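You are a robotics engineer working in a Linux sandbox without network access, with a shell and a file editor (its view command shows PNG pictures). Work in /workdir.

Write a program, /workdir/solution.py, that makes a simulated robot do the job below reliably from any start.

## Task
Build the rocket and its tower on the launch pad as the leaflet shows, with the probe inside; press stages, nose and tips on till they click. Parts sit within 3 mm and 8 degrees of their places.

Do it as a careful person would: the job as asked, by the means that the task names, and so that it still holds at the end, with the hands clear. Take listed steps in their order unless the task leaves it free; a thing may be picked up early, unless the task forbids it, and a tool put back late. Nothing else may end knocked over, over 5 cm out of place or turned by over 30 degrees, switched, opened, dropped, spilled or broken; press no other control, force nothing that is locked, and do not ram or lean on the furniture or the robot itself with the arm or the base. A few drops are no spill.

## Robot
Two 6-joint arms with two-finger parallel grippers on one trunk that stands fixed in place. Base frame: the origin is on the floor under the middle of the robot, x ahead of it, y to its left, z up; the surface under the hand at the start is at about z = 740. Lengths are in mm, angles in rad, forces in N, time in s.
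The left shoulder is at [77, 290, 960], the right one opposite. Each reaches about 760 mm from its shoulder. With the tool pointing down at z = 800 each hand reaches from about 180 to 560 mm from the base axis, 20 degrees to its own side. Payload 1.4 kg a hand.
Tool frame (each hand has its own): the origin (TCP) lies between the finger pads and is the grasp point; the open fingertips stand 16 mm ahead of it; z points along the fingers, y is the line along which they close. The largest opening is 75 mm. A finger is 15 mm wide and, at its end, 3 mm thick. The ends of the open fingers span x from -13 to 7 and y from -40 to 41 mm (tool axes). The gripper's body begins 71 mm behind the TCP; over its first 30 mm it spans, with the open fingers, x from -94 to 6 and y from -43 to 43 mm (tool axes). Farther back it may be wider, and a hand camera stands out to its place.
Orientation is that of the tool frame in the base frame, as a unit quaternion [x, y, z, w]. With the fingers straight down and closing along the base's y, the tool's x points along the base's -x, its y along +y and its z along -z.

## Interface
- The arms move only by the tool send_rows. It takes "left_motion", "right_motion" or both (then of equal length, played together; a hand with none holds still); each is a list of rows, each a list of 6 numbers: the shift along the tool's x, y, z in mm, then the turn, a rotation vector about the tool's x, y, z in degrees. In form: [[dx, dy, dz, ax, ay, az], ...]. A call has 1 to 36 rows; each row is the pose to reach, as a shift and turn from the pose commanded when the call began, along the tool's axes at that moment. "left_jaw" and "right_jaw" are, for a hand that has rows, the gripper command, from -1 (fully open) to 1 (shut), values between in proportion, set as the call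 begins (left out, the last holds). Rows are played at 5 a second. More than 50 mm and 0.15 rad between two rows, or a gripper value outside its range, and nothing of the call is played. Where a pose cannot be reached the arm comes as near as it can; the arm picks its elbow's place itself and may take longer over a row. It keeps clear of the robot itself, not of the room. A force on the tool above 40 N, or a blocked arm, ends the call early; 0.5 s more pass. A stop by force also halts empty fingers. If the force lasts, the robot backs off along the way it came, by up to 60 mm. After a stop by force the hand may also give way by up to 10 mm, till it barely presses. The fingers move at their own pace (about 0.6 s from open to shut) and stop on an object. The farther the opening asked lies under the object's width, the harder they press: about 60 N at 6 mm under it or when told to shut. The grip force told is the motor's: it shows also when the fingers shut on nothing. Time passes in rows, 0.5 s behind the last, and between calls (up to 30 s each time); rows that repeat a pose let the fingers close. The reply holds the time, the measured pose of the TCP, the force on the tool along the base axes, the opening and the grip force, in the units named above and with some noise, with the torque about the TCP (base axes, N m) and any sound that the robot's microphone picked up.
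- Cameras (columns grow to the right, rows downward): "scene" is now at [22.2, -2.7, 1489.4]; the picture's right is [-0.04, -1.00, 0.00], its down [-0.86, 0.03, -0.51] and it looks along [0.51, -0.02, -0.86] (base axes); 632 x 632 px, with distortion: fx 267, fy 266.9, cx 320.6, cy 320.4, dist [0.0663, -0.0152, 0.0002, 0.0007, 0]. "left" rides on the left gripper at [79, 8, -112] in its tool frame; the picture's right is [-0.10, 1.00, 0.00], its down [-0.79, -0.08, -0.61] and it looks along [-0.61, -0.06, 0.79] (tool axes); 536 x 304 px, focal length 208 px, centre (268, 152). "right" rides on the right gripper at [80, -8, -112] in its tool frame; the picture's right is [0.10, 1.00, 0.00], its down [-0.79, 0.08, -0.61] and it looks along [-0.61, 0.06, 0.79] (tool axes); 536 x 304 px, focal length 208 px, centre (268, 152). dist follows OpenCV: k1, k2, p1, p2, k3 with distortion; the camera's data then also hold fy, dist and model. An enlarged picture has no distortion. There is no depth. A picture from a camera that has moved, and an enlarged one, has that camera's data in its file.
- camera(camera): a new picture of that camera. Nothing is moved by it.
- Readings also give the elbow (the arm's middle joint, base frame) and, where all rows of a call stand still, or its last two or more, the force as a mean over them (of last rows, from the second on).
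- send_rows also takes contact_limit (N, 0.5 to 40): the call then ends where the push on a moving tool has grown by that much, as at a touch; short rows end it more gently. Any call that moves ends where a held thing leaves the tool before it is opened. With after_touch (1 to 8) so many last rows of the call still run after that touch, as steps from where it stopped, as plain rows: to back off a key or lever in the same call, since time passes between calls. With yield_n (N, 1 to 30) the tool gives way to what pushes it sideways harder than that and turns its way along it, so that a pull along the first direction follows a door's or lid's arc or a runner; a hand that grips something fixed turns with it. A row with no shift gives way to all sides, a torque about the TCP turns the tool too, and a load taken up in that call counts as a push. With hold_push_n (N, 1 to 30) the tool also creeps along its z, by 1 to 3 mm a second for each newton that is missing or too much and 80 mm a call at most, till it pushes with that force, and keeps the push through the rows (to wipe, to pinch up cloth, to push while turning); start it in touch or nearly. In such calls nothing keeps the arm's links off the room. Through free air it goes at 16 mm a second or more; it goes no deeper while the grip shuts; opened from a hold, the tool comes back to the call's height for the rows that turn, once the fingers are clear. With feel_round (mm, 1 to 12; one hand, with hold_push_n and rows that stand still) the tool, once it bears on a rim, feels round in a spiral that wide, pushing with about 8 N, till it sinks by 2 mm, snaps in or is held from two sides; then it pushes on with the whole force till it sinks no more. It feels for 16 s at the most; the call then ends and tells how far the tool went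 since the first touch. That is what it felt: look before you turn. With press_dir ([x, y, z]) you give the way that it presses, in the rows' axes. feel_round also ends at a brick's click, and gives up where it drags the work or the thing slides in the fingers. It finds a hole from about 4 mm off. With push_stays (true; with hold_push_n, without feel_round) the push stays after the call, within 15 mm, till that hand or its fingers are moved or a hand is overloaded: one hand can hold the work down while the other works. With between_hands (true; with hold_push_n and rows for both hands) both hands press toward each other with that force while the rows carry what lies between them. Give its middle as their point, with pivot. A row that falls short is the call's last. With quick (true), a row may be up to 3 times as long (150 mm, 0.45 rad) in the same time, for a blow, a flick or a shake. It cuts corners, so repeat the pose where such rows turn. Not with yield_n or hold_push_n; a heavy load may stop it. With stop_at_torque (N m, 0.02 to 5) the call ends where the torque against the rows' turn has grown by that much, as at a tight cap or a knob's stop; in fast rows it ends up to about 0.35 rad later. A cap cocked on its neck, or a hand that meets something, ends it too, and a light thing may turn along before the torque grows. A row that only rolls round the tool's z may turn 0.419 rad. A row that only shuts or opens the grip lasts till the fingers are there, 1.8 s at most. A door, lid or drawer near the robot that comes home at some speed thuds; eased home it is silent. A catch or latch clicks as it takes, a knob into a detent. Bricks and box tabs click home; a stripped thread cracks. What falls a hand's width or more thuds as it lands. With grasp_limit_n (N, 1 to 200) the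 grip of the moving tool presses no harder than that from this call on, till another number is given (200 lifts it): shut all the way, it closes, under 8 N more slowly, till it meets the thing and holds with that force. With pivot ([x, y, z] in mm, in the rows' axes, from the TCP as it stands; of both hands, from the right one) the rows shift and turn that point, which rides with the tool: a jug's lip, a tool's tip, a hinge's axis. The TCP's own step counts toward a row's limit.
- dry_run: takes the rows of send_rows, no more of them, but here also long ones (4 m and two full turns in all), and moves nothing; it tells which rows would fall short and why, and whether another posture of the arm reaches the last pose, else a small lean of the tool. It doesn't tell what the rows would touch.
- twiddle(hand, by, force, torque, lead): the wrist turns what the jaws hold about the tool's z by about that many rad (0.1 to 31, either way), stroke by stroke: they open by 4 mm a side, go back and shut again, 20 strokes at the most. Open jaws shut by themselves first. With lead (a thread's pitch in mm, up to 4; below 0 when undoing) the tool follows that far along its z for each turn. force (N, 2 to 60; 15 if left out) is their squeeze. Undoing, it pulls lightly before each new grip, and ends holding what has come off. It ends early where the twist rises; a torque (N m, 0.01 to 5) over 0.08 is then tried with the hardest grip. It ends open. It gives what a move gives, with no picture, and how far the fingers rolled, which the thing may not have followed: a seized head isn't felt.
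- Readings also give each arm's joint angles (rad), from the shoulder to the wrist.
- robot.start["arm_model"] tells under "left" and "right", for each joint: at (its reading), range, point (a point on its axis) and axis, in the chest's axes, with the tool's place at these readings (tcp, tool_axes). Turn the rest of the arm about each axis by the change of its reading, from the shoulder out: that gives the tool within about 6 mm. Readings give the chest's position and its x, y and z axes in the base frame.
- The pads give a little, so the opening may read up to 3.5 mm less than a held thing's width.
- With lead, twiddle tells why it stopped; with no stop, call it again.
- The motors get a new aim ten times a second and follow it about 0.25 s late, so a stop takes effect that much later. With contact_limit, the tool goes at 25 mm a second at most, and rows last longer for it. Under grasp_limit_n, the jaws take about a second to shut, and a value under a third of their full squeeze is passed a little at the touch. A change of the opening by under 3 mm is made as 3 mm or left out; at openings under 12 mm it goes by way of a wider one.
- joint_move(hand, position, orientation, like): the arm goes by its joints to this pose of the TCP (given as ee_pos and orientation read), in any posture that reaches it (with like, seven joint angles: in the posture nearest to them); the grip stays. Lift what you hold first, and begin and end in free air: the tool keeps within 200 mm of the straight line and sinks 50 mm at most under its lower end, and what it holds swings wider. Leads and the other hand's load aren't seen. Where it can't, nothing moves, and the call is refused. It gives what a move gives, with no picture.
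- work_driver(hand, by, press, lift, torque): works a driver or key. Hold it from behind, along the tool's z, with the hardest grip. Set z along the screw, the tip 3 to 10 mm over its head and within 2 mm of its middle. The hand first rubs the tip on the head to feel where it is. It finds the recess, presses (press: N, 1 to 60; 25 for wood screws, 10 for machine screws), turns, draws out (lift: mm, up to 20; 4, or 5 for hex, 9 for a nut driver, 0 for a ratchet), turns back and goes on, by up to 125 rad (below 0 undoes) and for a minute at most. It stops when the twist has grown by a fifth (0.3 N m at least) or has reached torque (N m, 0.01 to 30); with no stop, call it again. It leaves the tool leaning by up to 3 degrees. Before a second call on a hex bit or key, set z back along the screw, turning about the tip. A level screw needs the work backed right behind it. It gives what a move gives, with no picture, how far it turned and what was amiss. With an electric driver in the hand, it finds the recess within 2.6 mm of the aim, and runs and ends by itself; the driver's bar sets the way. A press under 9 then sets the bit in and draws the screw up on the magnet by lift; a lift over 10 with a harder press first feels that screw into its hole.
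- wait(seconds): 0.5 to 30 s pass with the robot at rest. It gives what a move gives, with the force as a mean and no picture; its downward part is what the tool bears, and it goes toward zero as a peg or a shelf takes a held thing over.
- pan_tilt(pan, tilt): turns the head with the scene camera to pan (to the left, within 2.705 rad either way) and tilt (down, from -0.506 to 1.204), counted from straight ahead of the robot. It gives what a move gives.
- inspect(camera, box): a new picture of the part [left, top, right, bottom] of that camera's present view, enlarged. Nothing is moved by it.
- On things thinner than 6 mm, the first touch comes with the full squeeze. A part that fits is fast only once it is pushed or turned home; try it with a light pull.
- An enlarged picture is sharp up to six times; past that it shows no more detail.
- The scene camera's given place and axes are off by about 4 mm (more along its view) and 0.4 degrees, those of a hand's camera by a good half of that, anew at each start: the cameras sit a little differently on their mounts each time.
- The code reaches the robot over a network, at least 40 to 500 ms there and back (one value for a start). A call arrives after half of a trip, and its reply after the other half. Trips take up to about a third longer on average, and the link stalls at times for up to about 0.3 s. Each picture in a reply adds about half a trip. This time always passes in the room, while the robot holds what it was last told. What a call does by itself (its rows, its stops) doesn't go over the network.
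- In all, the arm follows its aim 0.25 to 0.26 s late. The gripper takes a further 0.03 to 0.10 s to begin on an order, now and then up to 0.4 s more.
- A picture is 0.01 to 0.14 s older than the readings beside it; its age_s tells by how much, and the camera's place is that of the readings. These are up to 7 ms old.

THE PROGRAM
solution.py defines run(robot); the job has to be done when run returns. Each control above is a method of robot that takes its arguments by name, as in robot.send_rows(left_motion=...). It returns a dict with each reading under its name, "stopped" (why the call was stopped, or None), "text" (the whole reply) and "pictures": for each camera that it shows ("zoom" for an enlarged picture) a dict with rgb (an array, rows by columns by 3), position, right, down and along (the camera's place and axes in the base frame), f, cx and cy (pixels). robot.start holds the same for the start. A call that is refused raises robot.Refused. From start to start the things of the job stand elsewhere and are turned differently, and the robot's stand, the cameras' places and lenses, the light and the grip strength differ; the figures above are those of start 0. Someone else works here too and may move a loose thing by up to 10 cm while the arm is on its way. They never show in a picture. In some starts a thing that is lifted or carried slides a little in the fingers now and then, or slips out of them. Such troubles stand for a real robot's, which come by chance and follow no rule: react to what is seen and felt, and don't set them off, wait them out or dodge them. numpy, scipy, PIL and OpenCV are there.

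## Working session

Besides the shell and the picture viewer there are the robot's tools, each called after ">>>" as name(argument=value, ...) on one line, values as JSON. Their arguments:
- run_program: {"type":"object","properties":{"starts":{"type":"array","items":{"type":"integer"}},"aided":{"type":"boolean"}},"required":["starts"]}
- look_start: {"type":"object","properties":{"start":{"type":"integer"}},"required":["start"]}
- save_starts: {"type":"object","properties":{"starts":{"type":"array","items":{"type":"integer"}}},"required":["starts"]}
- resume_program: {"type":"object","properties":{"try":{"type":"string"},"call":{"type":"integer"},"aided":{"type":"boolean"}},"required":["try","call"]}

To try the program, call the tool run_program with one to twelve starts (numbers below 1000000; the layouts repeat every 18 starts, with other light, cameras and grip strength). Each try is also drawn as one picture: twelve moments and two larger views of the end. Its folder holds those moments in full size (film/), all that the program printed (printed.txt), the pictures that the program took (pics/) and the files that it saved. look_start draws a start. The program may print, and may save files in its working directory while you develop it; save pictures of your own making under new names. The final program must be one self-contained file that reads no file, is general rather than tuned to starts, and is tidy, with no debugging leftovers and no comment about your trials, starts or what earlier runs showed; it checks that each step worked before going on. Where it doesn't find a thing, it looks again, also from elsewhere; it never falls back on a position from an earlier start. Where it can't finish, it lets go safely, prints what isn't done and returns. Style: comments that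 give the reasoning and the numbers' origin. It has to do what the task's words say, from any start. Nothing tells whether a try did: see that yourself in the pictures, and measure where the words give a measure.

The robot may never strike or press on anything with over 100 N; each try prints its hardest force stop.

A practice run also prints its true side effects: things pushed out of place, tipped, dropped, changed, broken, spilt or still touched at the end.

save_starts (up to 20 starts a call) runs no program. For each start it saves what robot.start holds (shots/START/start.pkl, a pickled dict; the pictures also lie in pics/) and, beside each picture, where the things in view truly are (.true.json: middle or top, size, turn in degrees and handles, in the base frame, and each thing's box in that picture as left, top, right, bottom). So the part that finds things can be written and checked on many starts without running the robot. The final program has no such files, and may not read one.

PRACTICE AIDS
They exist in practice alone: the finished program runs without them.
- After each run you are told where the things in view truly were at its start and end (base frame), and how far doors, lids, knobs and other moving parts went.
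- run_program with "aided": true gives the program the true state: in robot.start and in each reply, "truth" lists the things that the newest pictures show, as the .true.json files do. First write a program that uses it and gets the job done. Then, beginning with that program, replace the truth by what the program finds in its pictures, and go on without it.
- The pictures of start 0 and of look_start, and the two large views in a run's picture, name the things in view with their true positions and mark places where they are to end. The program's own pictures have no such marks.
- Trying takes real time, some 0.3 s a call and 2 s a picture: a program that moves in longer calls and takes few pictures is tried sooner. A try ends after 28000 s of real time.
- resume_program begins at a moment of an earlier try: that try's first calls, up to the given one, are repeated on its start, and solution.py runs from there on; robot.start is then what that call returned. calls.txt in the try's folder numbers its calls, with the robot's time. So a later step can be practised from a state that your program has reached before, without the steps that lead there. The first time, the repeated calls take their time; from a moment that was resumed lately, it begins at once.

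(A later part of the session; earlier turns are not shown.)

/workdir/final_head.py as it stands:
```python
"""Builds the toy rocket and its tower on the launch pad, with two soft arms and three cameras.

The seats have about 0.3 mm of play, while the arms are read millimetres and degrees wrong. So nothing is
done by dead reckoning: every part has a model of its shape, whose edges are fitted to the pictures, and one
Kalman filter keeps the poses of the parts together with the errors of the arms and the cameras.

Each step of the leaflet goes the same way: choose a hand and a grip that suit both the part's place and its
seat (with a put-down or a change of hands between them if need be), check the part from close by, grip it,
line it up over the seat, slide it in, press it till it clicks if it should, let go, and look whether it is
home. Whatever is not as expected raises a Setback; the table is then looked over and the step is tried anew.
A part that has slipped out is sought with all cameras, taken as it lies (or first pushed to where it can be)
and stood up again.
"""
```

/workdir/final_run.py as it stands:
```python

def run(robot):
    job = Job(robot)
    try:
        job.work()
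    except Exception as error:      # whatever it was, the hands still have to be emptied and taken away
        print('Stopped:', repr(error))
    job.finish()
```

View /workdir/tmp/m.png

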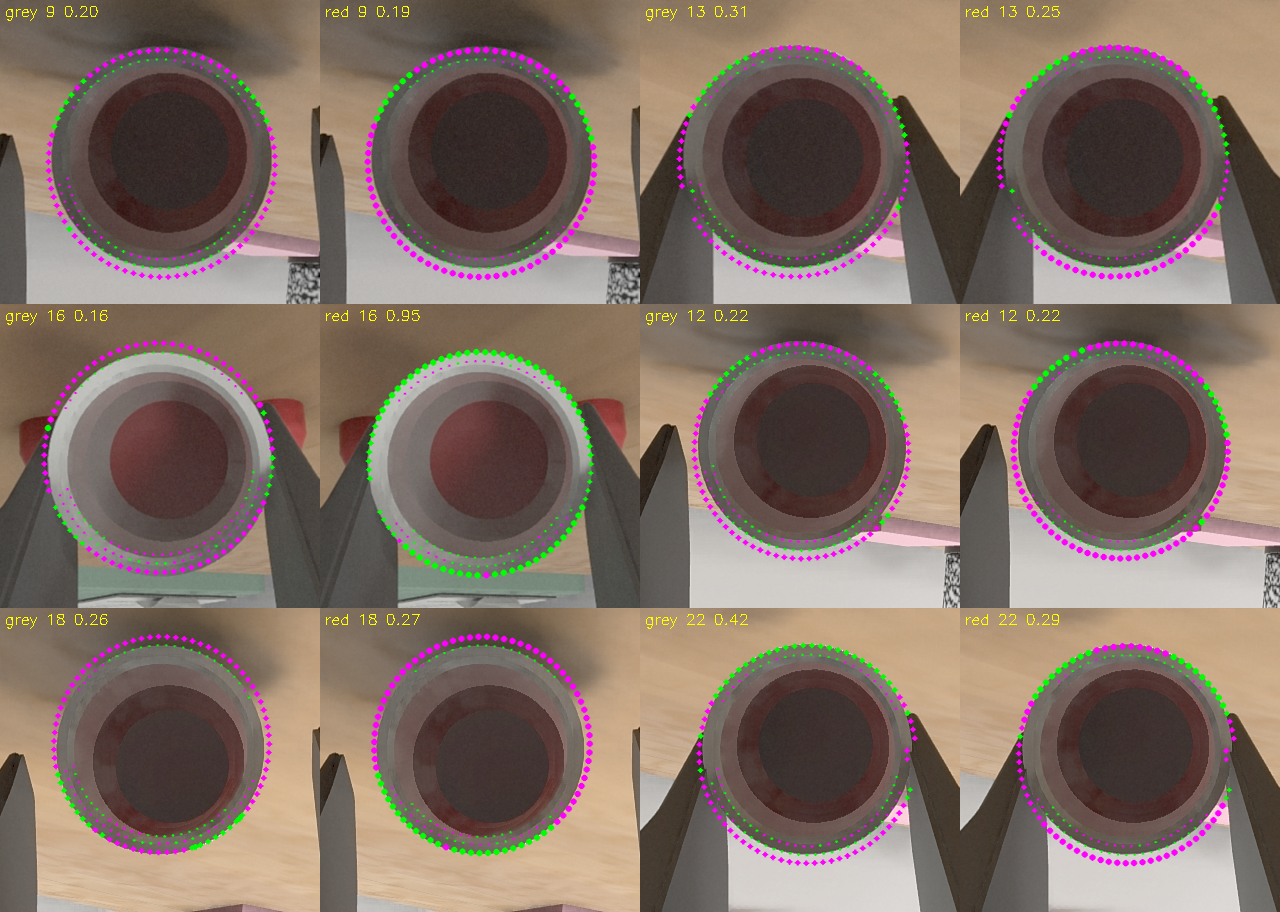

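```bash
cd /workdir && ls && ls bak src && diff -rq src bak/src_r; wc -l bak/final_r.py solution.py; cat mkfinal.sh
```

```text
__pycache__
bak
body.py
body_drop.py
body_h.py
body_n.py
boxfit.py
bundle.py
dev.py
dims.py
ed.py
exp1.py
exp2.py
exp3.py
exp4.py
exp5.py
exp6.py
final_head.py
final_run.py
hooks.py
kin.py
kin_test.py
lib.py
m.py
mk.sh
mk2.sh
mkfinal.sh
mkh.sh
mkx.sh
mont.py
pics
plot.py
pv.py
replay.py
resume.sh
resume1.sh
resumeh.sh
resumex.sh
runs
sc.py
shots
solution.py
src
start0
t1.py
t10.py
t11.py
t2.py
t20.py
t21.py
t22.py
t23.py
t24.py
t25.py
t26.py
t27.py
t28.py
t29.py
t3.py
t30.py
t31.py
t32.py
t33.py
t34.py
t35.py
t36.py
t37.py
t38.py
t39.py
t4.py
t40.py
t41.py
t42.py
t43.py
t44.py
t45.py
t46.py
t47.py
t48.py
t5.py
t6.py
t7.py
t8.py
t9.py
tiles
tj.py
tmp
tools.py
tr.py
truth.py
turnfit.py
v.sh
bak:
body012.py
final_q.py
final_r.py
src_a
src_b
src_c
src_d
src_e
src_f
src_g
src_h
src_i
src_j
src_k
src_l
src_m
src_n
src_o
src_p
src_q
src_r

src:
p0_head.py
p1_shapes.py
p2_kinematics.py
p3_edges.py
p4_parts.py
p5_belief.py
p6_arm.py
p7_plan.py
p8_find.py
p8b_scene.py
p9_job.py
Files src/p9_job.py and bak/src_r/p9_job.py differ
  2942 bak/final_r.py
  3053 solution.py
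  5995 total
#!/bin/bash
cd /workdir
python3 - <<'P'
import glob,re
parts=[open('final_head.py').read()]+[open(f).read() for f in sorted(glob.glob('src/p*.py'))]+[open('final_run.py').read()]
parts=['\n'.join(l for l in p.split('\n') if not l.endswith('# dev')).strip('\n') for p in parts]
s=parts[0]+'\n\n'+'\n\n\n'.join(parts[1:])+'\n'
s=re.sub(r'(?<=\n)\n{3,}','\n\n',s)
s=re.sub(r'\n\n\n(?=    )','\n\n',s)
assert 'DEV' not in s
open('solution.py','w').write(s)
P
python3 -m py_compile solution.py; wc solution.py
```

```bash
cd /workdir && cp bak/final_r.py solution.py && diff bak/src_r/p9_job.py src/p9_job.py; wc -l src/*; cat src/p9_job.py | sed -n 1,420p
```

```text
435c435,438
<         self.travel(arm, arm.joints_above(tool, self.over(tool, body) + 15),
---
>         # The fingers come straight down on either side of it. Rolled by 30 degrees, the hand has its lower finger
>         # 8 mm nearer to the part's flank than a level one: it keeps aside by most of that till it is down.
>         wide = shift(*-11 * tool[2, 1] * unit(tool[:3, 1] * [1, 1, 0]))
>         self.travel(arm, arm.joints_above(wide @ tool, self.over(tool, body) + 15),
448,449c451
<             # The fingers come straight down on either side of it.
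<             miss, _ = arm.miss(body.world() @ G, PINCH)
---
>             miss, _ = arm.miss(wide @ body.world() @ G, PINCH)
451c453
<                 arm.line_to(shift(0, 0, -miss[5]) @ body.world() @ G)
---
>                 arm.line_to(shift(0, 0, -miss[5]) @ wide @ body.world() @ G)
455c457
<         arm.line_to(shift(0, 0, 1.5) @ tool)
---
>         arm.line_to(shift(0, 0, 1.5) @ wide @ tool)
    78 src/p0_head.py
   177 src/p1_shapes.py
   120 src/p2_kinematics.py
   163 src/p3_edges.py
   238 src/p4_parts.py
   180 src/p5_belief.py
   321 src/p6_arm.py
   306 src/p7_plan.py
   287 src/p8_find.py
   310 src/p8b_scene.py
   788 src/p9_job.py
  2968 total
# ---------------------------------------------------------------------------
# Fitting a part into its seat
# ---------------------------------------------------------------------------

IN_HAND = spread((0.7, 1.5, 0.7), 1.0)          # just after the grip, along the tool's axes
IN_SEAT = spread((0.5, 0.5, 1.0), (0.25, 0.25, 0.4))    # the seats have about 0.3 mm of play
SWAY = spread((2.5, 2.5, 0.5), 0.2)     # the tower is loose in its socket, and leans toward its arm by up to 5 degrees
DROOP = spread((0.5, 4, 0.5), 0.2)     # and the arm is loose on the tower's post: it hangs by about 4 degrees
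HOME = 1.5      # mm over its place up to which a part counts as seated: half of what the task allows


class Fitting:
    """Brings the part in a hand to `place` in the frame of `host`, or to `short` mm over it."""

    def __init__(self, scene, arm, host, place, short):
        self.scene, self.arm, self.host, self.place, self.short = scene, arm, host, place, short
        self.body, self.kind = arm.held, arm.held.kind
        self.foot = np.array([3.0 if self.kind is FIN else 0, 0, 0])    # the middle of what enters the seat
        self.clicks, self.hold = arm.clicks, arm.held.T
        self.both_cameras = self.kind is TOWER_ARM      # the hand sees it end-on, the head from the side

    def seat(self):
        return self.host.world() @ self.place

    def tool_at(self, height):
        return self.seat() @ shift(0, 0, height) @ inverse(self.body.T)

    def offset(self):
        return apply(inverse(self.seat()) @ self.body.world(), self.foot) - self.foot

    def level(self):
        return self.offset()[2]

    def entered(self):
        """Within 7 mm sideways a part that misses its seat stands on it, within 15 mm one that goes on a stud.
        A tip grips its stud from 2 mm down, and gets no farther till it is pressed."""
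        level, aside = (self.kind.depth - 1, 15) if self.kind.clicks else (0.7 * self.kind.depth, 7)
        return self.level() < level and np.linalg.norm(self.offset()[:2]) < aside

    def skids(self):
        """A part that has missed its seat slides off sideways under a push. The tower would go along with its arm,
        and it topples once its top is 24 mm aside."""
        on_post = self.host.kind is TOWER and self.level() > 0.7 * self.kind.depth
        return np.linalg.norm(self.offset()[:2]) > (4 if on_post else 14)

    def look(self):
        """Measures the part and the seat in one picture: what is wrong with the arm then drops out."""
        scene, arm = self.scene, self.arm
        scene.check_hold(arm)
        below = apply(self.seat(), self.kind.shape.corners - [0, 0, 25])
        points = np.vstack([scene.outline(self.body), below[below[:, 2] > TABLE_Z]])
        self.body.loosen(0.1 * IN_HAND, inverse(self.body.T) @ shift(*PINCH))
        if self.both_cameras:
            scene.compare(scene.head_picture(points), scene.head, self.body)
        return self.body in scene.compare(scene.picture(arm, points), arm.camera, self.body)

    def check_host(self):
        if self.host.doubts > 1:
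            raise Mishap(f'the {self.host.kind.name} is not as it was left')

    def check_grip(self):
        """With the part slid in the fingers, the hand may not fit in beside the seat."""
        if np.linalg.norm(twist_of(shift(*-PINCH) @ self.body.T @ inverse(self.hold) @ shift(*PINCH))
                          / spread(5, 3)) > 1:
            raise Mishap(f'the {self.kind.name} has slid in the fingers')

    def note(self, what):  # dev
        DEV.log('   ', what, self.offset(), twist_of(inverse(self.seat()) @ self.body.world())[:3] / DEG, 'F', DEV.force(self.arm))  # dev

    def unsettle_host(self):
        if self.host.kind is TOWER:
            self.scene.right_tower(self.host)
        for body in self.host.line()[:-1]:
            body.loosen(0.4 * IN_SEAT)

    def approach(self):
        self.unsettle_host()
        self.host.doubts = 0
        self.scene.travel(self.arm, climb(self.arm.joints_above(self.tool_at(self.kind.depth), 2))[:2][-1])
        self.scene.look_round(self.arm)
        if not self.look():
            self.arm.sound = False
            raise Setback(f'the {self.kind.name} does not show in the hand')
        self.check_host()
        self.check_grip()

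    def align(self, aside):
        """Hovers 5 mm over the seat, such that the shoulder alone can lower the part onto it, `aside` of its
        middle: one joint moves far more truly than six. Gives the shoulder's turn for that."""
        arm, depth = self.arm, self.kind.depth
        arm.line_to(shift(*aside) @ self.tool_at(depth + 6), 8.0)
        looked = False
        for k in range(18):
            miss, J = arm.miss(shift(*aside) @ self.tool_at(depth), apply(self.body.T, self.foot))
            gap, drop = -miss[5], J[:, 1] / -J[5, 1]
            # The chamfers take in about 1 mm; what the joints cannot do at once is asked for less and less.
            allowed = spread((1.0, 1.0, 30 if self.kind.round else 1.2), 0.45) * (1 + 0.08 * k)
            weigh = (np.eye(6) + np.outer(drop, np.eye(6)[5])) / allowed[:, None]
            weigh[5, 5] = 1 / 4
            DEV.log('    hover', ((miss - gap * drop) / spread(1, 1))[:5], gap, looked)  # dev
            if gap < 1.5:
                arm.follow([arm.q + np.eye(6)[1] * (5 - gap) / J[5, 1]], 4.0)
                looked = False
            elif k > 0 and not arm.nudge(miss - 5 * drop, J, weigh):
                looked = False
            elif looked and k > 0:
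                break
            else:
                self.look()
                looked = True
        if self.host.kind is TOWER:     # the only host that can topple, and the only one in full view from here
            self.check_host()
        self.check_grip()
        if np.linalg.norm((miss - gap * drop)[3:]) > 4:
            raise Setback(f'the {self.kind.name} does not come over its seat')
        return (max(gap, 0) + 3) / -J[5, 1]

    def push(self, q, force, jab=False):
        return self.arm.push(q, -force * self.seat()[:3, 2], apply(self.body.T, self.foot), jab)

    def joints_toward(self, height):
        """The joints for another level, with the part left where the seat has guided it sideways. But a
        booster or the tower leans away under a push, so what goes on them is kept over its place."""
        now = self.arm.world() if self.kind in (TIP, TOWER_ARM) else self.tool_at(self.level())
        change = self.arm.joints_for(self.tool_at(height)) - self.arm.joints_for(now)
        return self.arm.q + np.nan_to_num(change)

    def slide(self, forces):
        """Pushes the part down 6 mm at a time, with the next force whenever it has stuck."""
        forces = list(forces)
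        while forces and (level := self.level()) > self.short + 0.7 and not self.skids():
            self.push(self.joints_toward(max(level - 6, self.short - 1)), forces[0])
            self.note('slide %d' % forces[0])  # dev
            if level - self.level() < 1.5:
                forces.pop(0)
        self.push(self.arm.q, 1.5)
        self.arm.loosen(0.15 * DEG)
        if self.host.kind is TOWER:
            self.host.loosen(0.5 * SWAY)
        self.look()
        self.note('slid')  # dev

    def lifts_host(self):
        """A tip that has gripped its stud after all takes the booster up with it. That is then put back."""
        seated = self.host.T
        self.host.loosen(JOLTED)
        self.scene.look_at(self.arm, self.host)
        lifted = self.host.T[2, 3] > seated[2, 3] + 3
        DEV.log('    lifts host', lifted, self.host.T[:3, 3] - seated[:3, 3])  # dev
        self.host.put(self.host.parent, seated, IN_SEAT)
        if lifted:
            self.arm.line_to(self.tool_at(self.kind.depth - 4), 4.0, free=False)
        return lifted

    def enter(self):
        """The hand's camera judges distance least well. So later tries begin a little farther or nearer,
        and the head looks on too."""
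        away = unit((self.seat() - self.arm.camera.world())[:3, 3] * [1, 1, 0])
        for k, aside in enumerate((0, 0, 1.3, -1.3, 2.6, -2.6)):
            turn = self.align(aside * away)
            self.arm.follow([self.arm.q + np.eye(6)[1] * turn], 4.0, free=False)
            self.note('landed')  # dev
            if self.kind.round:
                self.place = self.place @ rot(2, yaw_of(inverse(self.seat()) @ self.body.world()))
            self.slide((4, 6, 8, 11))
            if self.kind.clicks and (k == 3 or self.kind is TIP) and not self.entered():
                self.slide((16, 22))
            if self.entered() or self.arm.clicks > self.clicks:
                return
            self.body.loosen(0.5 * IN_HAND, inverse(self.body.T) @ shift(*PINCH))
            self.arm.line_to(shift(0, 0, 7) @ self.arm.world(), 8.0)
            if self.kind is TIP and self.lifts_host():
                return
            self.unsettle_host()
            self.both_cameras = True
            self.look()
        self.arm.line_to(self.tool_at(self.kind.depth + 15))
        self.arm.sound = False
        raise Setback(f'the {self.kind.name} does not go in')

    def press(self, regripped):
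        """Ever harder till the click. A stretched arm counts as blocked once it has pushed with about 28 N
        for 0.4 s: what is needed beyond that is given in short jabs. A hand that lies nearly level is
        blocked by half as much: it only sets the part on, to be taken again from above."""
        arm, q, blocked = self.arm, self.joints_toward(-1), False
        most = 28 / strain(arm.q[None], apply(inverse(arm.base), self.seat()[:3, 3]))[0] ** 0.25
        for force in (12, 16, 20, 24, 28, 33, 38, 43) if regripped or most > 18 else (0.75 * most,):
            if arm.clicks == self.clicks:
                blocked |= not self.push(q, force, jab=blocked)
                self.note('press %d' % force)  # dev
        self.push(arm.q, 1.5)
        arm.loosen(0.2 * DEG)

    def run(self):
        scene, arm, body = self.scene, self.arm, self.body
        try:
            if not (regripped := self.entered()):
                self.approach()
                self.enter()
            if self.kind.clicks:
                self.press(regripped)
            elif self.level() > self.short + HOME:
                self.slide((8, 12, 16))
        finally:
            body.clicked |= arm.clicks > self.clicks
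        # What is let go short of its place may slide on.
        level = 0 if body.clicked else max(self.level(), 0)
        self.push(arm.q, 0)
        body.put(self.host, self.place @ shift(0, 0, level / 3), spread((1, 1, 2), (0.6, 0.6, 1.5 + level / 2)))
        if body.kind is TOWER_ARM:
            # Its hub is loose on the post, and its weight tips it by 4 degrees about the hub's edge.
            body.T = body.T @ shift(11, 0, 0) @ rot(1, 3 * DEG) @ shift(-11, 0, 0)
            self.host.loosen(SWAY)
        scene.release(arm)
        self.note('left')  # dev


# ---------------------------------------------------------------------------
# The job
# ---------------------------------------------------------------------------

FLAT_KINDS = FIN, TOWER_ARM     # once these have fallen over, one hand alone cannot stand them up
Route = collections.namedtuple('Route', 'cost body arm grip width sound target turn short')


class Job(Scene):
    MOVES_A_STEP = 24       # picks, put-downs and setbacks after which a step is given up

    def __init__(self, robot):
        super().__init__(robot)
        self.placed = [None] * len(STEPS)
        self.pad.built = True
        self.troubles, self.attempt = [], None
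        self.moves = collections.Counter()

    # -- the leaflet --

    def open_steps(self):
        return [step for step, body in enumerate(self.placed) if not (body and body.built)]

    def host(self, step):
        return self.pad if STEPS[step][1] is None else self.placed[STEPS[step][1]]

    def goal(self, step):
        _, below, place = STEPS[step]
        return (self.pad.world() if below is None else self.goal(below)) @ place

    def right_tower(self, tower):
        """Without its arm, the tower stands about upright again."""
        tower.put(self.pad, STEPS[self.placed.index(tower)][2], 0.5 * SWAY)

    def loose(self):
        return [body for body in self.bodies() if not body.built and body.kind is not RACK]

    def room_at(self, step, body):
        """The room when a step has come: earlier parts are in their places then, and gone from the table."""
        to_do = self.open_steps()
        gone = {STEPS[k][0] for k in to_do if k < step} - {STEPS[step][0]}
        others = [b for b in self.bodies() if b is not body and b.kind not in gone and not (b.built and b.parent)]
        return np.vstack([b.kind.room(b.world()) for b in others] + [self.clutter]
                         + [kind.room(self.goal(k)) for k, (kind, _, _) in enumerate(STEPS)
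                            if k < step or k not in to_do])

    # -- choosing --

    def route(self, body, step, detours=True):
        """The next leg on the cheapest way of a body to its seat in a step."""
        kind, room, later = body.kind, self.room(body), self.room_at(step, body)
        held, upright = isinstance(body.parent, Arm), body.world()[2, 2] > 0.97
        router = Router(self.arms, kind, self.troubles, body if held else None)
        start = router.hand(body.parent) if held else router.station(body.world(), room)
        target = end = router.seat(self.goal(step), later)
        now = step == self.open_steps()[0]
        cost = best_move(start, end)[0] if now else np.inf
        if detours and cost > 2 * MOVE_COST and np.isfinite(start.cost.min()):
            rests = [(kind.rests[0], kind.rests[0], 0)]
            if not upright and kind not in FLAT_KINDS:
                # Laying it down anew gets dearer each time, so that this does not go on for ever.
                lying = min(kind.rests[1:], key=lambda rest: abs(rest - body.world())[2, 2])
                rests.append((lying, lying, MOVE_COST * body.laid))
                # The hand turns a part by 100 degrees at most; a squat one does the remainder by itself.
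                if body.fallen and kind.round and kind is not BOOSTER:
                    rests.append((*kind.teeter(), 2))
            stations = router.between(self.spots, np.vstack([room, later]), rests)
            if kind is TOWER_ARM and now:
                # On the tower but turned wrongly, it can be taken flatter than from the table.
                turned = [router.seat(end.T @ Q, room) for Q in QUARTERS[1:]]
                stations += [s._replace(cost=s.cost + MOVE_COST, again=s.again + MOVE_COST) for s in turned]
            around, first = best_detour(start, end, stations)
            if around < cost:
                cost, target = around, first
            if np.isinf(cost) and kind in FLAT_KINDS and not held and not upright:
                handing = [second_grips(kind, G, width).min() if usable else np.inf
                           for G, width, usable in zip(kind.grips, kind.widths, np.isfinite(start.cost).any(0))]
                target = start._replace(cost=np.add(handing, 3 * MOVE_COST))
                cost = best_move(start, target)[0]
        i, g = best_move(start, target)[1]
        grip = router.grips[g] if held else kind.alike[start.turn[i, g]] @ router.grips[g]
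        return Route(cost, body, self.arms[i], grip, router.widths[g], router.sound[g], target,
                     kind.alike[target.turn[i, g]], target.short[i, g])

    def last_step_for(self, body):
        return [step for step in self.open_steps() if STEPS[step][0] is body.kind][-1]

    def graspable(self, body, room):
        return np.isfinite(Router(self.arms, body.kind).station(body.world(), room).cost.min())

    def make_way(self, body, depth=2):
        """A route that takes off a neighbour which keeps the hand from a body, or else a neighbour of that;
        None if there is none."""
        if not depth or self.graspable(body, self.room(body)):
            return None
        near = sorted(self.loose(), key=lambda other: np.linalg.norm((self.middle(other) - self.middle(body))[:2, 3]))
        in_the_way = [other for other in near[1:7]
                      if other.kind is not body.kind and self.graspable(body, self.room(body, other))]
        for other in in_the_way:
            if np.isfinite((route := self.route(other, self.last_step_for(other))).cost):
                return route
        return next(filter(None, (self.make_way(other, depth - 1) for other in in_the_way)), None)

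    def choose(self, step):
        """First comes any part that the growing rocket would put out of reach, then the part of this step."""
        for body in self.loose():
            if body.kind not in (FIN, STEPS[step][0]):
                later = self.last_step_for(body)
                if not self.graspable(body, self.room_at(later, body)):
                    route = self.route(body, later)
                    if route := route if np.isfinite(route.cost) else self.make_way(body):
                        return route
        options = [body for body in self.loose() if body.kind is STEPS[step][0]]
        # One that is in this seat already is finished first; next comes one that has fallen, before it is built in.
        options = ([body for body in options if self.in_seat(body, step)]
                   or [body for body in options if body.world()[2, 2] < 0.7 and self.graspable(body, self.room(body))]
                   or options)
        routes = [self.route(body, step, detours=False) for body in options]
        if min((route.cost for route in routes), default=0) > 2 * MOVE_COST:
            routes = [self.route(body, step) for body in options]
        routes = [route for route in routes if np.isfinite(route.cost)] or filter(None, map(self.make_way, options))
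        return min(routes, key=lambda route: route.cost, default=None)

    def in_seat(self, body, step, level=None):
        """Is it in this step's seat, and not over `level` mm short of home (or else: at all entered)?"""
        seat = self.host(step).world() @ STEPS[step][2]
        off = inverse(seat) @ body.kind.nearest(body.world(), seat)
        return (np.linalg.norm(off[:2, 3]) < 3 and off[2, 3] < (level or body.kind.depth - 1)
                and np.linalg.norm(twist_of(off)[:3]) < 8 * DEG)

    def accept(self, step):
        """Ticks a step off if its part has been seen at home, having clicked where it should. One that
        will go no farther in try after try may be nearly the task's 3 mm short."""
        level = min(HOME + 0.15 * self.moves[step], 2.8)
        for body in self.loose():
            if (body.kind is STEPS[step][0] and body.parent is self.host(step) and not body.doubts
                    and body.clicked >= body.kind.clicks and self.in_seat(body, step, level)):
                body.relabel(inverse(body.T) @ body.kind.nearest(body.T, STEPS[step][2]))
                body.settle(STEPS[step][2], IN_SEAT * (1, 1, 10 if body.kind.round else 1, 1, 1, 1))
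                body.built, self.placed[step] = True, body
                return True
        return False

    # -- handling --

    def opening(self, tool, width, body):
        """As wide round a part as the neighbours allow, up to 13 mm a side."""
        room = self.room(body)
        gap = next((gap for gap in (13, 10, 7.5, 6)
                    if np.isfinite(hand_cost(tool[None], width + 2 * gap + 2, room)[0])), FINGER_GAP - 0.5)
        return min(width + 2 * gap, FULL_OPENING)

    def over(self, tool, body):
        """How far the tool has to rise for the fingertips to be over a body."""
        return self.outline(body)[:, 2].max() - apply(tool, PINCH)[2] + 10

    def check_hold(self, arm):
        """Shut on nothing, the fingers read about 0; the thinnest part, a fin, reads 3 mm. After
        a slip they may have caught the part's top where it landed."""
        body = arm.held
        if body and (arm.slipped or arm.opening < 1.5):
            self.lose(arm)
            raise Mishap(f'the {body.kind.name} is not in the hand')
        if body and abs(arm.opening - arm.width) > 2.5:
            arm.sound = False

    def lose(self, arm):
        body, arm.held, arm.slipped = arm.held, None, False
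        self.rest(body, body.world(), ON_TABLE)
        body.lost = body.fallen = True
        arm.grip(arm.width + 2 * FINGER_GAP)

    def centre(self, arm, body, G):
        """Brings the open fingers to the grip G on a body, to within 1.5 to 3 mm and 2 to 3 degrees."""
        axes = (body.world() @ G)[:3, :3].T
        weigh = np.zeros((7, 6))
        weigh[:3, :3], weigh[3:6, 3:], weigh[6, 5] = axes / (np.c_[2, 3, 2].T * DEG), axes / np.c_[3, 1.5, 3].T, 1 / 1.5
        for k in range(6):
            miss, J = arm.miss(body.world() @ G, PINCH)
            if arm.nudge(miss, J, weigh / (1 + 0.1 * k)):
                break
        DEV.log('  centred after', k, miss / spread(1, 1))  # dev

    def shut(self, arm, body, width):
        """Fingers that stay too wide have met something else, such as the walls of the rack's slot. That must not
        be lifted, so they open again and try a little higher."""
        for _ in range(3):
            arm.grip(0)
            DEV.log('  gripped', arm.opening)  # dev
            if isinstance(body.parent, Body):
                self.unsettle(body.parent, 0.3 * ON_TABLE if body.kind is FIN else IN_SEAT)
            if arm.opening < width + 3:
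                return
            arm.grip(arm.opening + 2 * FINGER_GAP)
            arm.line_to(shift(0, 0, 2.5) @ arm.world(), 3.0)
            self.look_at(arm, body)
        raise Setback(f'the fingers do not shut on the {body.kind.name} alone')

    def grasp(self, arm, body, G, width, sound):
        """Takes hold. The pads centre the part and square it up; its place and turn in their plane stay."""
        self.shut(arm, body, width)
        pinch, middle = shift(*PINCH), shift(*apply(G, PINCH))
        off = twist_of(inverse(arm.world() @ pinch) @ body.world() @ G @ pinch) * [0, 1, 0, 1, 0, 1]
```

```bash
cd /workdir && cat src/p9_job.py | sed -n 420,790p
```

```text
        off = twist_of(inverse(arm.world() @ pinch) @ body.world() @ G @ pinch) * [0, 1, 0, 1, 0, 1]
        askew = body.kind is TOWER_ARM and not sound and not by_ends(G)
        if askew:
            G = middle @ rot(2, -wrap(np.arctan2(-G[0, 1], G[1, 1]), np.pi)) @ inverse(middle) @ G
        body.put(arm, pinch @ small_pose(off) @ inverse(G @ pinch), IN_HAND, G @ pinch)
        if not sound:
            body.loosen(spread((2, 2, 15 * askew), 2), middle)
        arm.held, arm.sound, arm.width = body, sound, width - 1     # the pads give by 1 mm
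        arm.setbacks = body.misses = 0
        self.check_hold(arm)

    def pick(self, route, lift):
        arm, body, G, parent = route.arm, route.body, route.grip, route.body.parent
        tool = body.world() @ G
        body.misses += 1
        # The fingers come straight down on either side of it. Rolled by 30 degrees, the hand has its lower finger
        # 8 mm nearer to the part's flank than a level one: it keeps aside by most of that till it is down.
        wide = shift(*-11 * tool[2, 1] * unit(tool[:3, 1] * [1, 1, 0]))
        self.travel(arm, arm.joints_above(wide @ tool, self.over(tool, body) + 15),
                    **arm.jaw(self.opening(tool, route.width, body)))

        def moved():
            """So far from where it was thought to be, it may need another grip."""
            return np.linalg.norm(twist_of(inverse(tool) @ body.world() @ G) / spread(8, 20)) > 1

        for _ in range(3):
            if (body not in self.look_round(arm) or body.fallen) and not self.look_at(arm, body):
                body.doubts = 2
                raise Mishap(f'the {body.kind.name} is not where it was')
            if moved():
                return
            miss, _ = arm.miss(wide @ body.world() @ G, PINCH)
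            if (aside := np.linalg.norm(miss[3:5])) > 2.5:
                arm.line_to(shift(0, 0, -miss[5]) @ wide @ body.world() @ G)
            if aside < 7:
                break
        tool = body.world() @ G
        arm.line_to(shift(0, 0, 1.5) @ wide @ tool)
        if (not self.look_at(arm, body) and body.doubts) or moved():
            body.doubts = 2
            raise Setback(f'the {body.kind.name} is not between the fingers')
        self.centre(arm, body, G)
        if body.kind is FIN and not route.sound:
            arm.line_to(shift(0, 0, -6) @ arm.world(), 3.0, free=False)     # till the fingertips touch the ground
        self.grasp(arm, body, G, route.width, route.sound)
        if lift:
            body.clicked = False
            arm.line_to(shift(0, 0, 25) @ arm.world(), 10.0)
            if body.kind is TOWER_ARM and parent:
                self.right_tower(parent)
            self.check_hold(arm)
            before = body.T  # dev
            arm.sound &= (self.look_at(arm, body)
                          or body in self.observe(self.head_picture(self.outline(body)), self.head, [body]))
            DEV.log('  lifted', arm.sound, twist_of(inverse(before @ G @ shift(*PINCH)) @ body.T @ G @ shift(*PINCH)) / spread(1, 1), arm.opening)  # dev

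    def hand_over(self, giver, step):
        """The other hand takes the part with a grip that can stand it up. False if there is no way to."""
        body, kind, taker = giver.held, giver.held.kind, self.arms[giver is self.arms[0]]
        router, later = Router([taker], kind), self.room_at(step, body)
        stands = router.between(self.spots, np.vstack([self.room(body), later]), [(kind.rests[0], kind.rests[0], 0)])
        onward = [MOVE_COST + station.cost[0] for station in stands]
        onward.append(router.seat(self.goal(step), later).cost[0] + (0 if step == self.open_steps()[0] else np.inf))
        costs = second_grips(kind, inverse(body.T), giver.opening) + np.min(onward, axis=0)
        for g in np.argsort(costs)[:min(np.isfinite(costs).sum(), 6)]:
            G, width = kind.grips[g], kind.widths[g]
            taker.grip(width + 20)
            if (place := meeting(giver, taker, G, self.room(body), self.rng)) is not None:
                break
        else:
            DEV.log('!! no hand over', np.sort(costs)[:6])  # dev
            return False
        DEV.log('== hand over', giver.name, 'G', G[:3, 2], apply(G, PINCH), 'at', place[:3, 3], np.sort(costs)[:3], 'call', DEV.calls)  # dev
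        self.travel(giver, giver.joints_for(place @ inverse(body.T)))
        self.check_hold(giver)
        self.look_at(giver, body)
        self.move(taker, taker.joints_above(body.world() @ G @ shift(0, 0, -STAND_BACK), 0))
        try:
            for back in (40, 20, 0):
                if not self.look_at(taker, body) and back < 40:
                    raise Setback(f'the other hand does not see the {kind.name}')
                taker.line_to(body.world() @ G @ shift(0, 0, -back), 8.0)
            self.look_at(taker, body)
            self.centre(taker, body, G)
            taker.grip(0)
            if abs(taker.opening - width + 1) > 1.5:
                raise Setback(f'the other hand has missed the {kind.name}')
            self.grasp(taker, body, G, width, True)
            giver.held = None
        finally:
            empty = taker if giver.held else giver
            empty.grip(width + 20 if giver.held else giver.opening + 15)
            empty.line_to(empty.world() @ shift(0, 0, -STAND_BACK), 8.0)
            self.park(empty)
        body.loosen(SLID / 2, G @ shift(*PINCH))
        self.check_hold(taker)
        taker.sound &= self.look_at(taker, body)
        return True

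    def release(self, arm):
        """Opens the hand, lifts it off the part and checks that the part has stayed."""
        body, arm.held = arm.held, None
        arm.grip(self.opening(arm.world(), arm.opening + 1, body))
        arm.line_to(shift(0, 0, self.over(arm.world(), body) + 12) @ arm.world(), 10.0)
        if not self.look_at(arm, body) and not self.look_for(body):
            body.doubts = 2
            raise Setback(f'the {body.kind.name} is not where it was let go')

    def put_down(self, arm, T, rest):
        body = arm.held
        self.travel(arm, arm.joints_above(T @ inverse(body.T), 30))
        self.check_hold(arm)
        self.look_round(arm)
        self.look_at(arm, body)
        arm.line_to(shift(0, 0, 7) @ T @ inverse(body.T), 10.0)
        # The joints' springs turn the 4 mm too many into a push of a newton or two.
        arm.line_to(shift(0, 0, -4) @ T @ inverse(body.T), 4.0, free=False)
        now = body.world()
        DEV.log('  put down', twist_of(inverse(T) @ now) / spread(1, 1), DEV.force(arm))  # dev
        arm.push(arm.q, np.zeros(3), PINCH)
        body.laid += rest[2, 2] < 0.9
        self.rest(body, shift(*(now - T)[:2, 3], 0) @ rest, ON_TABLE * (1 if np.allclose(T, rest) else 2))
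        self.release(arm)

    def lay_down(self, arm):
        """For a hold that is good for nothing: lowers it on a free spot till the hand sinks no more."""
        body, room = arm.held, self.room(arm.held)
        spots = self.spots[np.argsort(np.linalg.norm(self.spots - arm.world()[:3, 3], axis=1)
                                      - 5 * np.minimum(distances(self.spots, room), 130))]
        for spot in spots:
            T = on_table(*spot[:2], np.arctan2(*(spot - arm.base[:3, 3])[1::-1])) @ rot(1, -20 * DEG) @ TOOL_DOWN
            if all(np.isfinite(posture_cost(arm.joints_for(shift(0, 0, up) @ T))) for up in (20, 120)):
                self.travel(arm, arm.joints_above(T, 120))
                break
        for _ in range(25):
            height = arm.world()[2, 3]
            arm.line_to(shift(0, 0, -8) @ arm.world(), 4.0, free=False)
            if arm.world()[2, 3] > min(height - 3, height * (height > TABLE_Z + 30)):
                break
        self.lose(arm)
        raise Mishap(f'the {body.kind.name} has been laid down unseen')

    def shove(self, body):
        """Pushes a part that cannot be taken as it lies to freer ground, where it is then sought anew."""
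        body.misses = 0
        if not (way := best_shove(self.arms, body, self.room(body), self.spots, self.rng)):
            raise Setback(f'no hand gets at the {body.kind.name}')
        arm, tool, stroke = way
        DEV.log('== shove', body.kind.name, arm.name, 'at', apply(tool, PINCH), 'by', stroke, 'along', tool[:3, 2], 'call', DEV.calls)  # dev
        self.travel(arm, arm.joints_above(tool, max(self.over(tool, body) + 15, 40)), **arm.jaw(0))
        self.look_round(arm)
        arm.line_to(shift(0, 0, 8) @ tool)
        self.look_round(arm)
        body.lost = body.fallen = True
        for place, step in ((tool, 4.0), (shift(*stroke) @ tool, 3.0), (shift(*0.9 * stroke[:2], 30) @ tool, 8.0)):
            arm.line_to(place, step, free=False)
        raise Mishap(f'the {body.kind.name} has been pushed aside')

    def advance(self, step):
        """One move toward a step: a pick, a put-down or the fitting."""
        for body in self.bodies():
            if body.parent is None and body is not self.pad:
                self.unsettle(body, 0.12 * ON_TABLE)
        holder = next((arm for arm in self.arms if arm.held), None)
        if holder:
            self.check_hold(holder)
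            body = holder.held
            route = self.route(body, step if body.kind is STEPS[step][0] else self.last_step_for(body))
            if np.isinf(route.cost) and body.kind in FLAT_KINDS and body.doubts < 2:
                if self.hand_over(holder, self.last_step_for(body) if body.kind is not STEPS[step][0] else step):
                    return
        else:
            route = self.choose(step)
        if holder and (np.isinf(route.cost) or body.doubts > 3 or holder.setbacks > 4):
            self.lay_down(holder)
        spare = [] if holder else [body for body in self.loose() if body.kind is STEPS[step][0] and not body.parent]
        for body in spare:
            if body.misses > (2 if route else 0):
                self.shove(body)
        if route is None:
            self.moves[step] += 2       # so that this is tried a few times only
            for body in spare:      # perhaps it does not lie as it was thought to
                body.misses += 1
                body.doubts = 0 if self.look_for(body) else 2
            raise Setback(f'no way is found to fit the {STEPS[step][0].name}')
        arm, body = route.arm, route.body
        self.attempt = arm, (route.target.T @ route.turn if holder else body.world()) @ route.grip
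        tool = self.attempt[1]  # dev
        DEV.log('== step', step, 'deliver' if holder else 'pick', body.kind.name, arm.name, 'cost', route.cost, 'lean', round(np.degrees(np.arctan2(-tool[2, 0], -tool[2, 2]))), 'at', tool[:3, 3].round(), 'seat' if route.target.seat else 'table', 'short', route.short, 't', DEV.clock(), 'call', DEV.calls)  # dev
        if not holder:
            self.pick(route, lift=not (route.target.seat and self.in_seat(body, step)))
        elif route.target.seat:
            body.relabel(inverse(route.turn))
            place = STEPS[step][2] @ inverse(self.goal(step)) @ route.target.T
            Fitting(self, arm, self.host(step), place, route.short).run()
        else:
            self.put_down(arm, route.target.T @ route.turn, route.target.rest @ route.turn)

    def recheck(self, body):
        """Looks again at a part that should be in a seat. If it is not home there, its step is open again."""
        body.loosen(JOLTED)
        body.built = False
        body.doubts = 0 if self.look_for(body) else 2
        if body in self.placed:
            self.accept(self.placed.index(body))

    def seek_in_seat(self, step, within):
        """A part that was last seen `within` so many mm of the step's seat may have dropped into it."""
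        kind, _, place = STEPS[step]
        for body in self.unsure():
            if body.kind is kind and np.linalg.norm((body.world() - self.goal(step))[:2, 3]) < within:
                if kind is TOWER_ARM:
                    place = min((place @ Q for Q in QUARTERS),
                                key=lambda T: np.linalg.norm(self.host(step).world() @ T - body.world()))
                body.put(self.host(step), place @ shift(0, 0, kind.depth / 3), spread(0, (0, 0, kind.depth / 3)))
                body.lost = False
                self.recheck(body)
                body.lost = body.doubts > 0
                return

    def recover(self, step):
        """Lifts the hands, and finds what is lost or in doubt: from the hand, from the head, from all round."""
        away = [arm for arm in self.arms if not arm.parked()]
        for arm in away:
            self.check_hold(arm)
            if arm.world()[2, 3] < TABLE_Z + 200:
                with contextlib.suppress(Setback):
                    arm.follow(climb(arm.q)[:4], 10.0, free=False)
            self.check_hold(arm)
        self.seek_in_seat(step, 15)
        for arm in away:
            self.glance(arm)
        if self.unsure():
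            self.survey()
            self.search()
        host = self.host(step)
        if host.doubts > 1 and host is not self.pad:
            self.recheck(host)
        self.seek_in_seat(step, np.inf)
        for body in self.unsure():
            body.doubts = 1     # it may only be hidden

    def prepare(self):
        """Finds the things and calibrates the hands' cameras on them. True if the pad has been found."""
        for _ in range(3):
            try:
                self.survey()
                if self.pad.lost:
                    self.search()
                if not self.pad.lost:
                    for arm in self.arms:
                        self.calibrate(arm)
                    break
            except (Setback, self.robot.Refused) as setback:
                DEV.log('!! SETBACK', setback)  # dev
                print('Setback:', setback)
        return not self.pad.lost

    def build(self):
        shaken = bool(self.unsure())
        while (steps := self.open_steps()) and self.moves[step := steps[0]] < self.MOVES_A_STEP:
            try:
                self.attempt = None
                fitting = any(arm.held and self.in_seat(arm.held, step) for arm in self.arms)
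                if shaken or (not fitting and any(not body.lost for body in self.unsure())):
                    shaken = False
                    DEV.log('== recover', [b.kind.name for b in self.unsure()])  # dev
                    self.recover(step)
                elif not self.accept(step):
                    DEV.checkpoint(self)  # dev
                    self.moves[step] += 1
                    self.advance(step)
            except (Setback, self.robot.Refused) as setback:
                DEV.log('!! SETBACK', setback)  # dev
                print('Setback:', setback)
                if self.attempt and not isinstance(setback, Mishap):
                    self.troubles.append(self.attempt)
                for arm in self.arms:
                    arm.setbacks += 1
                    arm.sound &= arm.setbacks < 3
                self.moves[step] += self.attempt is None
                shaken = True

    # -- the end --

    def tower_off(self):
        """How far the tower's lean takes its top from its place (mm). Along its view the head sees that
        so poorly that it counts half."""
        top = (0, 0, TOWER.height)
        return np.linalg.norm((apply(self.placed[-2].world(), top) - apply(self.goal(len(STEPS) - 2), top))
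                              * [0.5, 1, 0])

    def straighten(self, push):
        """Its arm tips the tower toward the rocket till it bears on its socket's wall. Tilted back by a
        finger, it levers its foot up to that wall; let down slowly, it then stays upright."""
        upright, router, room = self.goal(len(STEPS) - 2), Router(self.arms, ASTRIDE), self.room(self.placed[-1])
        before, astride, back, clear = shift(-45, 0, 0), shift(0, 0, 0), shift(0, 12 + push, 0), shift(0, 3, 0)
        cost = sum(router.costs(upright @ place, room, 0, False)[0] for place in (before, astride, clear))
        if np.isinf(cost.min()):
            raise Setback('no hand gets at the tower')
        i, g = np.unravel_index(cost.argmin(), cost.shape)
        arm, G = self.arms[i], ASTRIDE.grips[g]
        DEV.log('== straighten', arm.name, cost.min(), G[:3, 2])  # dev
        self.travel(arm, arm.joints_above(upright @ before @ G, 0), **arm.jaw(48))
        self.look_round(arm)
        try:
            for place, step in ((before, 8.0), (astride, 8.0), (astride, 4.0), (back, 3.0), (clear, 0.8)):
                arm.line_to(self.goal(len(STEPS) - 2) @ place @ G, step, free=step > 3)
                if place is astride:
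                    self.look_round(arm)
                DEV.log('   hand at', apply(inverse(self.goal(len(STEPS) - 2)) @ arm.world(), PINCH))  # dev
        finally:
            arm.line_to(upright @ before @ clear @ G, 8.0)

    def passes(self):
        """The last look, from the head. A part that is not in its place has its step opened again;
        tail, fins and probe are locked in by the parts over them."""
        for arm in self.arms:
            self.park(arm)
        tower, beam = self.placed[-2:]
        tower.loosen(SWAY)
        beam.loosen(DROOP, shift(11, 0, 0))
        for body in self.placed:
            body.doubts = 0
        self.compare(self.head_picture(np.vstack([self.outline(body) for body in self.placed])), self.head)
        for body in self.placed[::-1]:
            if body.doubts and body.kind not in (TAIL, FIN, PROBE):
                DEV.log('!! last look doubts', body.kind.name)  # dev
                self.recheck(body)
                if body.doubts and not body.kind.clicks:
                    self.rest(body, body.world(), ON_TABLE)
                    body.lost = True
        DEV.log('== last look: tower off', self.tower_off(), [(x['centre'], x['tilt']) for x in self.robot.truth or [] if 'tower' in x['name']], self.pad.world()[:3, 3])  # dev
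        return not self.open_steps() and self.tower_off() < 2

    def work(self):
        if self.prepare():
            self.complete()

    def complete(self):
        # A push of 6.5 mm tilts the tower by 3.8 degrees; its play is about 2.
        for push in (6.5, 8, 9, 9, None):
            self.build()
            try:
                if self.open_steps() or self.passes():
                    return
                if push and not self.open_steps():
                    DEV.checkpoint(self)  # dev
                    self.straighten(push)
            except Setback as setback:
                DEV.log('!! SETBACK', setback)  # dev
                print('Setback:', setback)

    def finish(self):
        """Lays down what is still held, takes the hands away and tells how far the job has got."""
        for arm in self.arms:
            with contextlib.suppress(Setback, self.robot.Refused):
                if arm.held:
                    self.lay_down(arm)
            with contextlib.suppress(Setback, self.robot.Refused):
                self.park(arm)
        if undone := [STEPS[step][0].name for step in self.open_steps()]:
            print('Not done:', ', '.join(undone))
        elif self.tower_off() > 3:
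            print('All is built, but the tower is not upright.')
        else:
            print('The rocket and its tower are built.')
```

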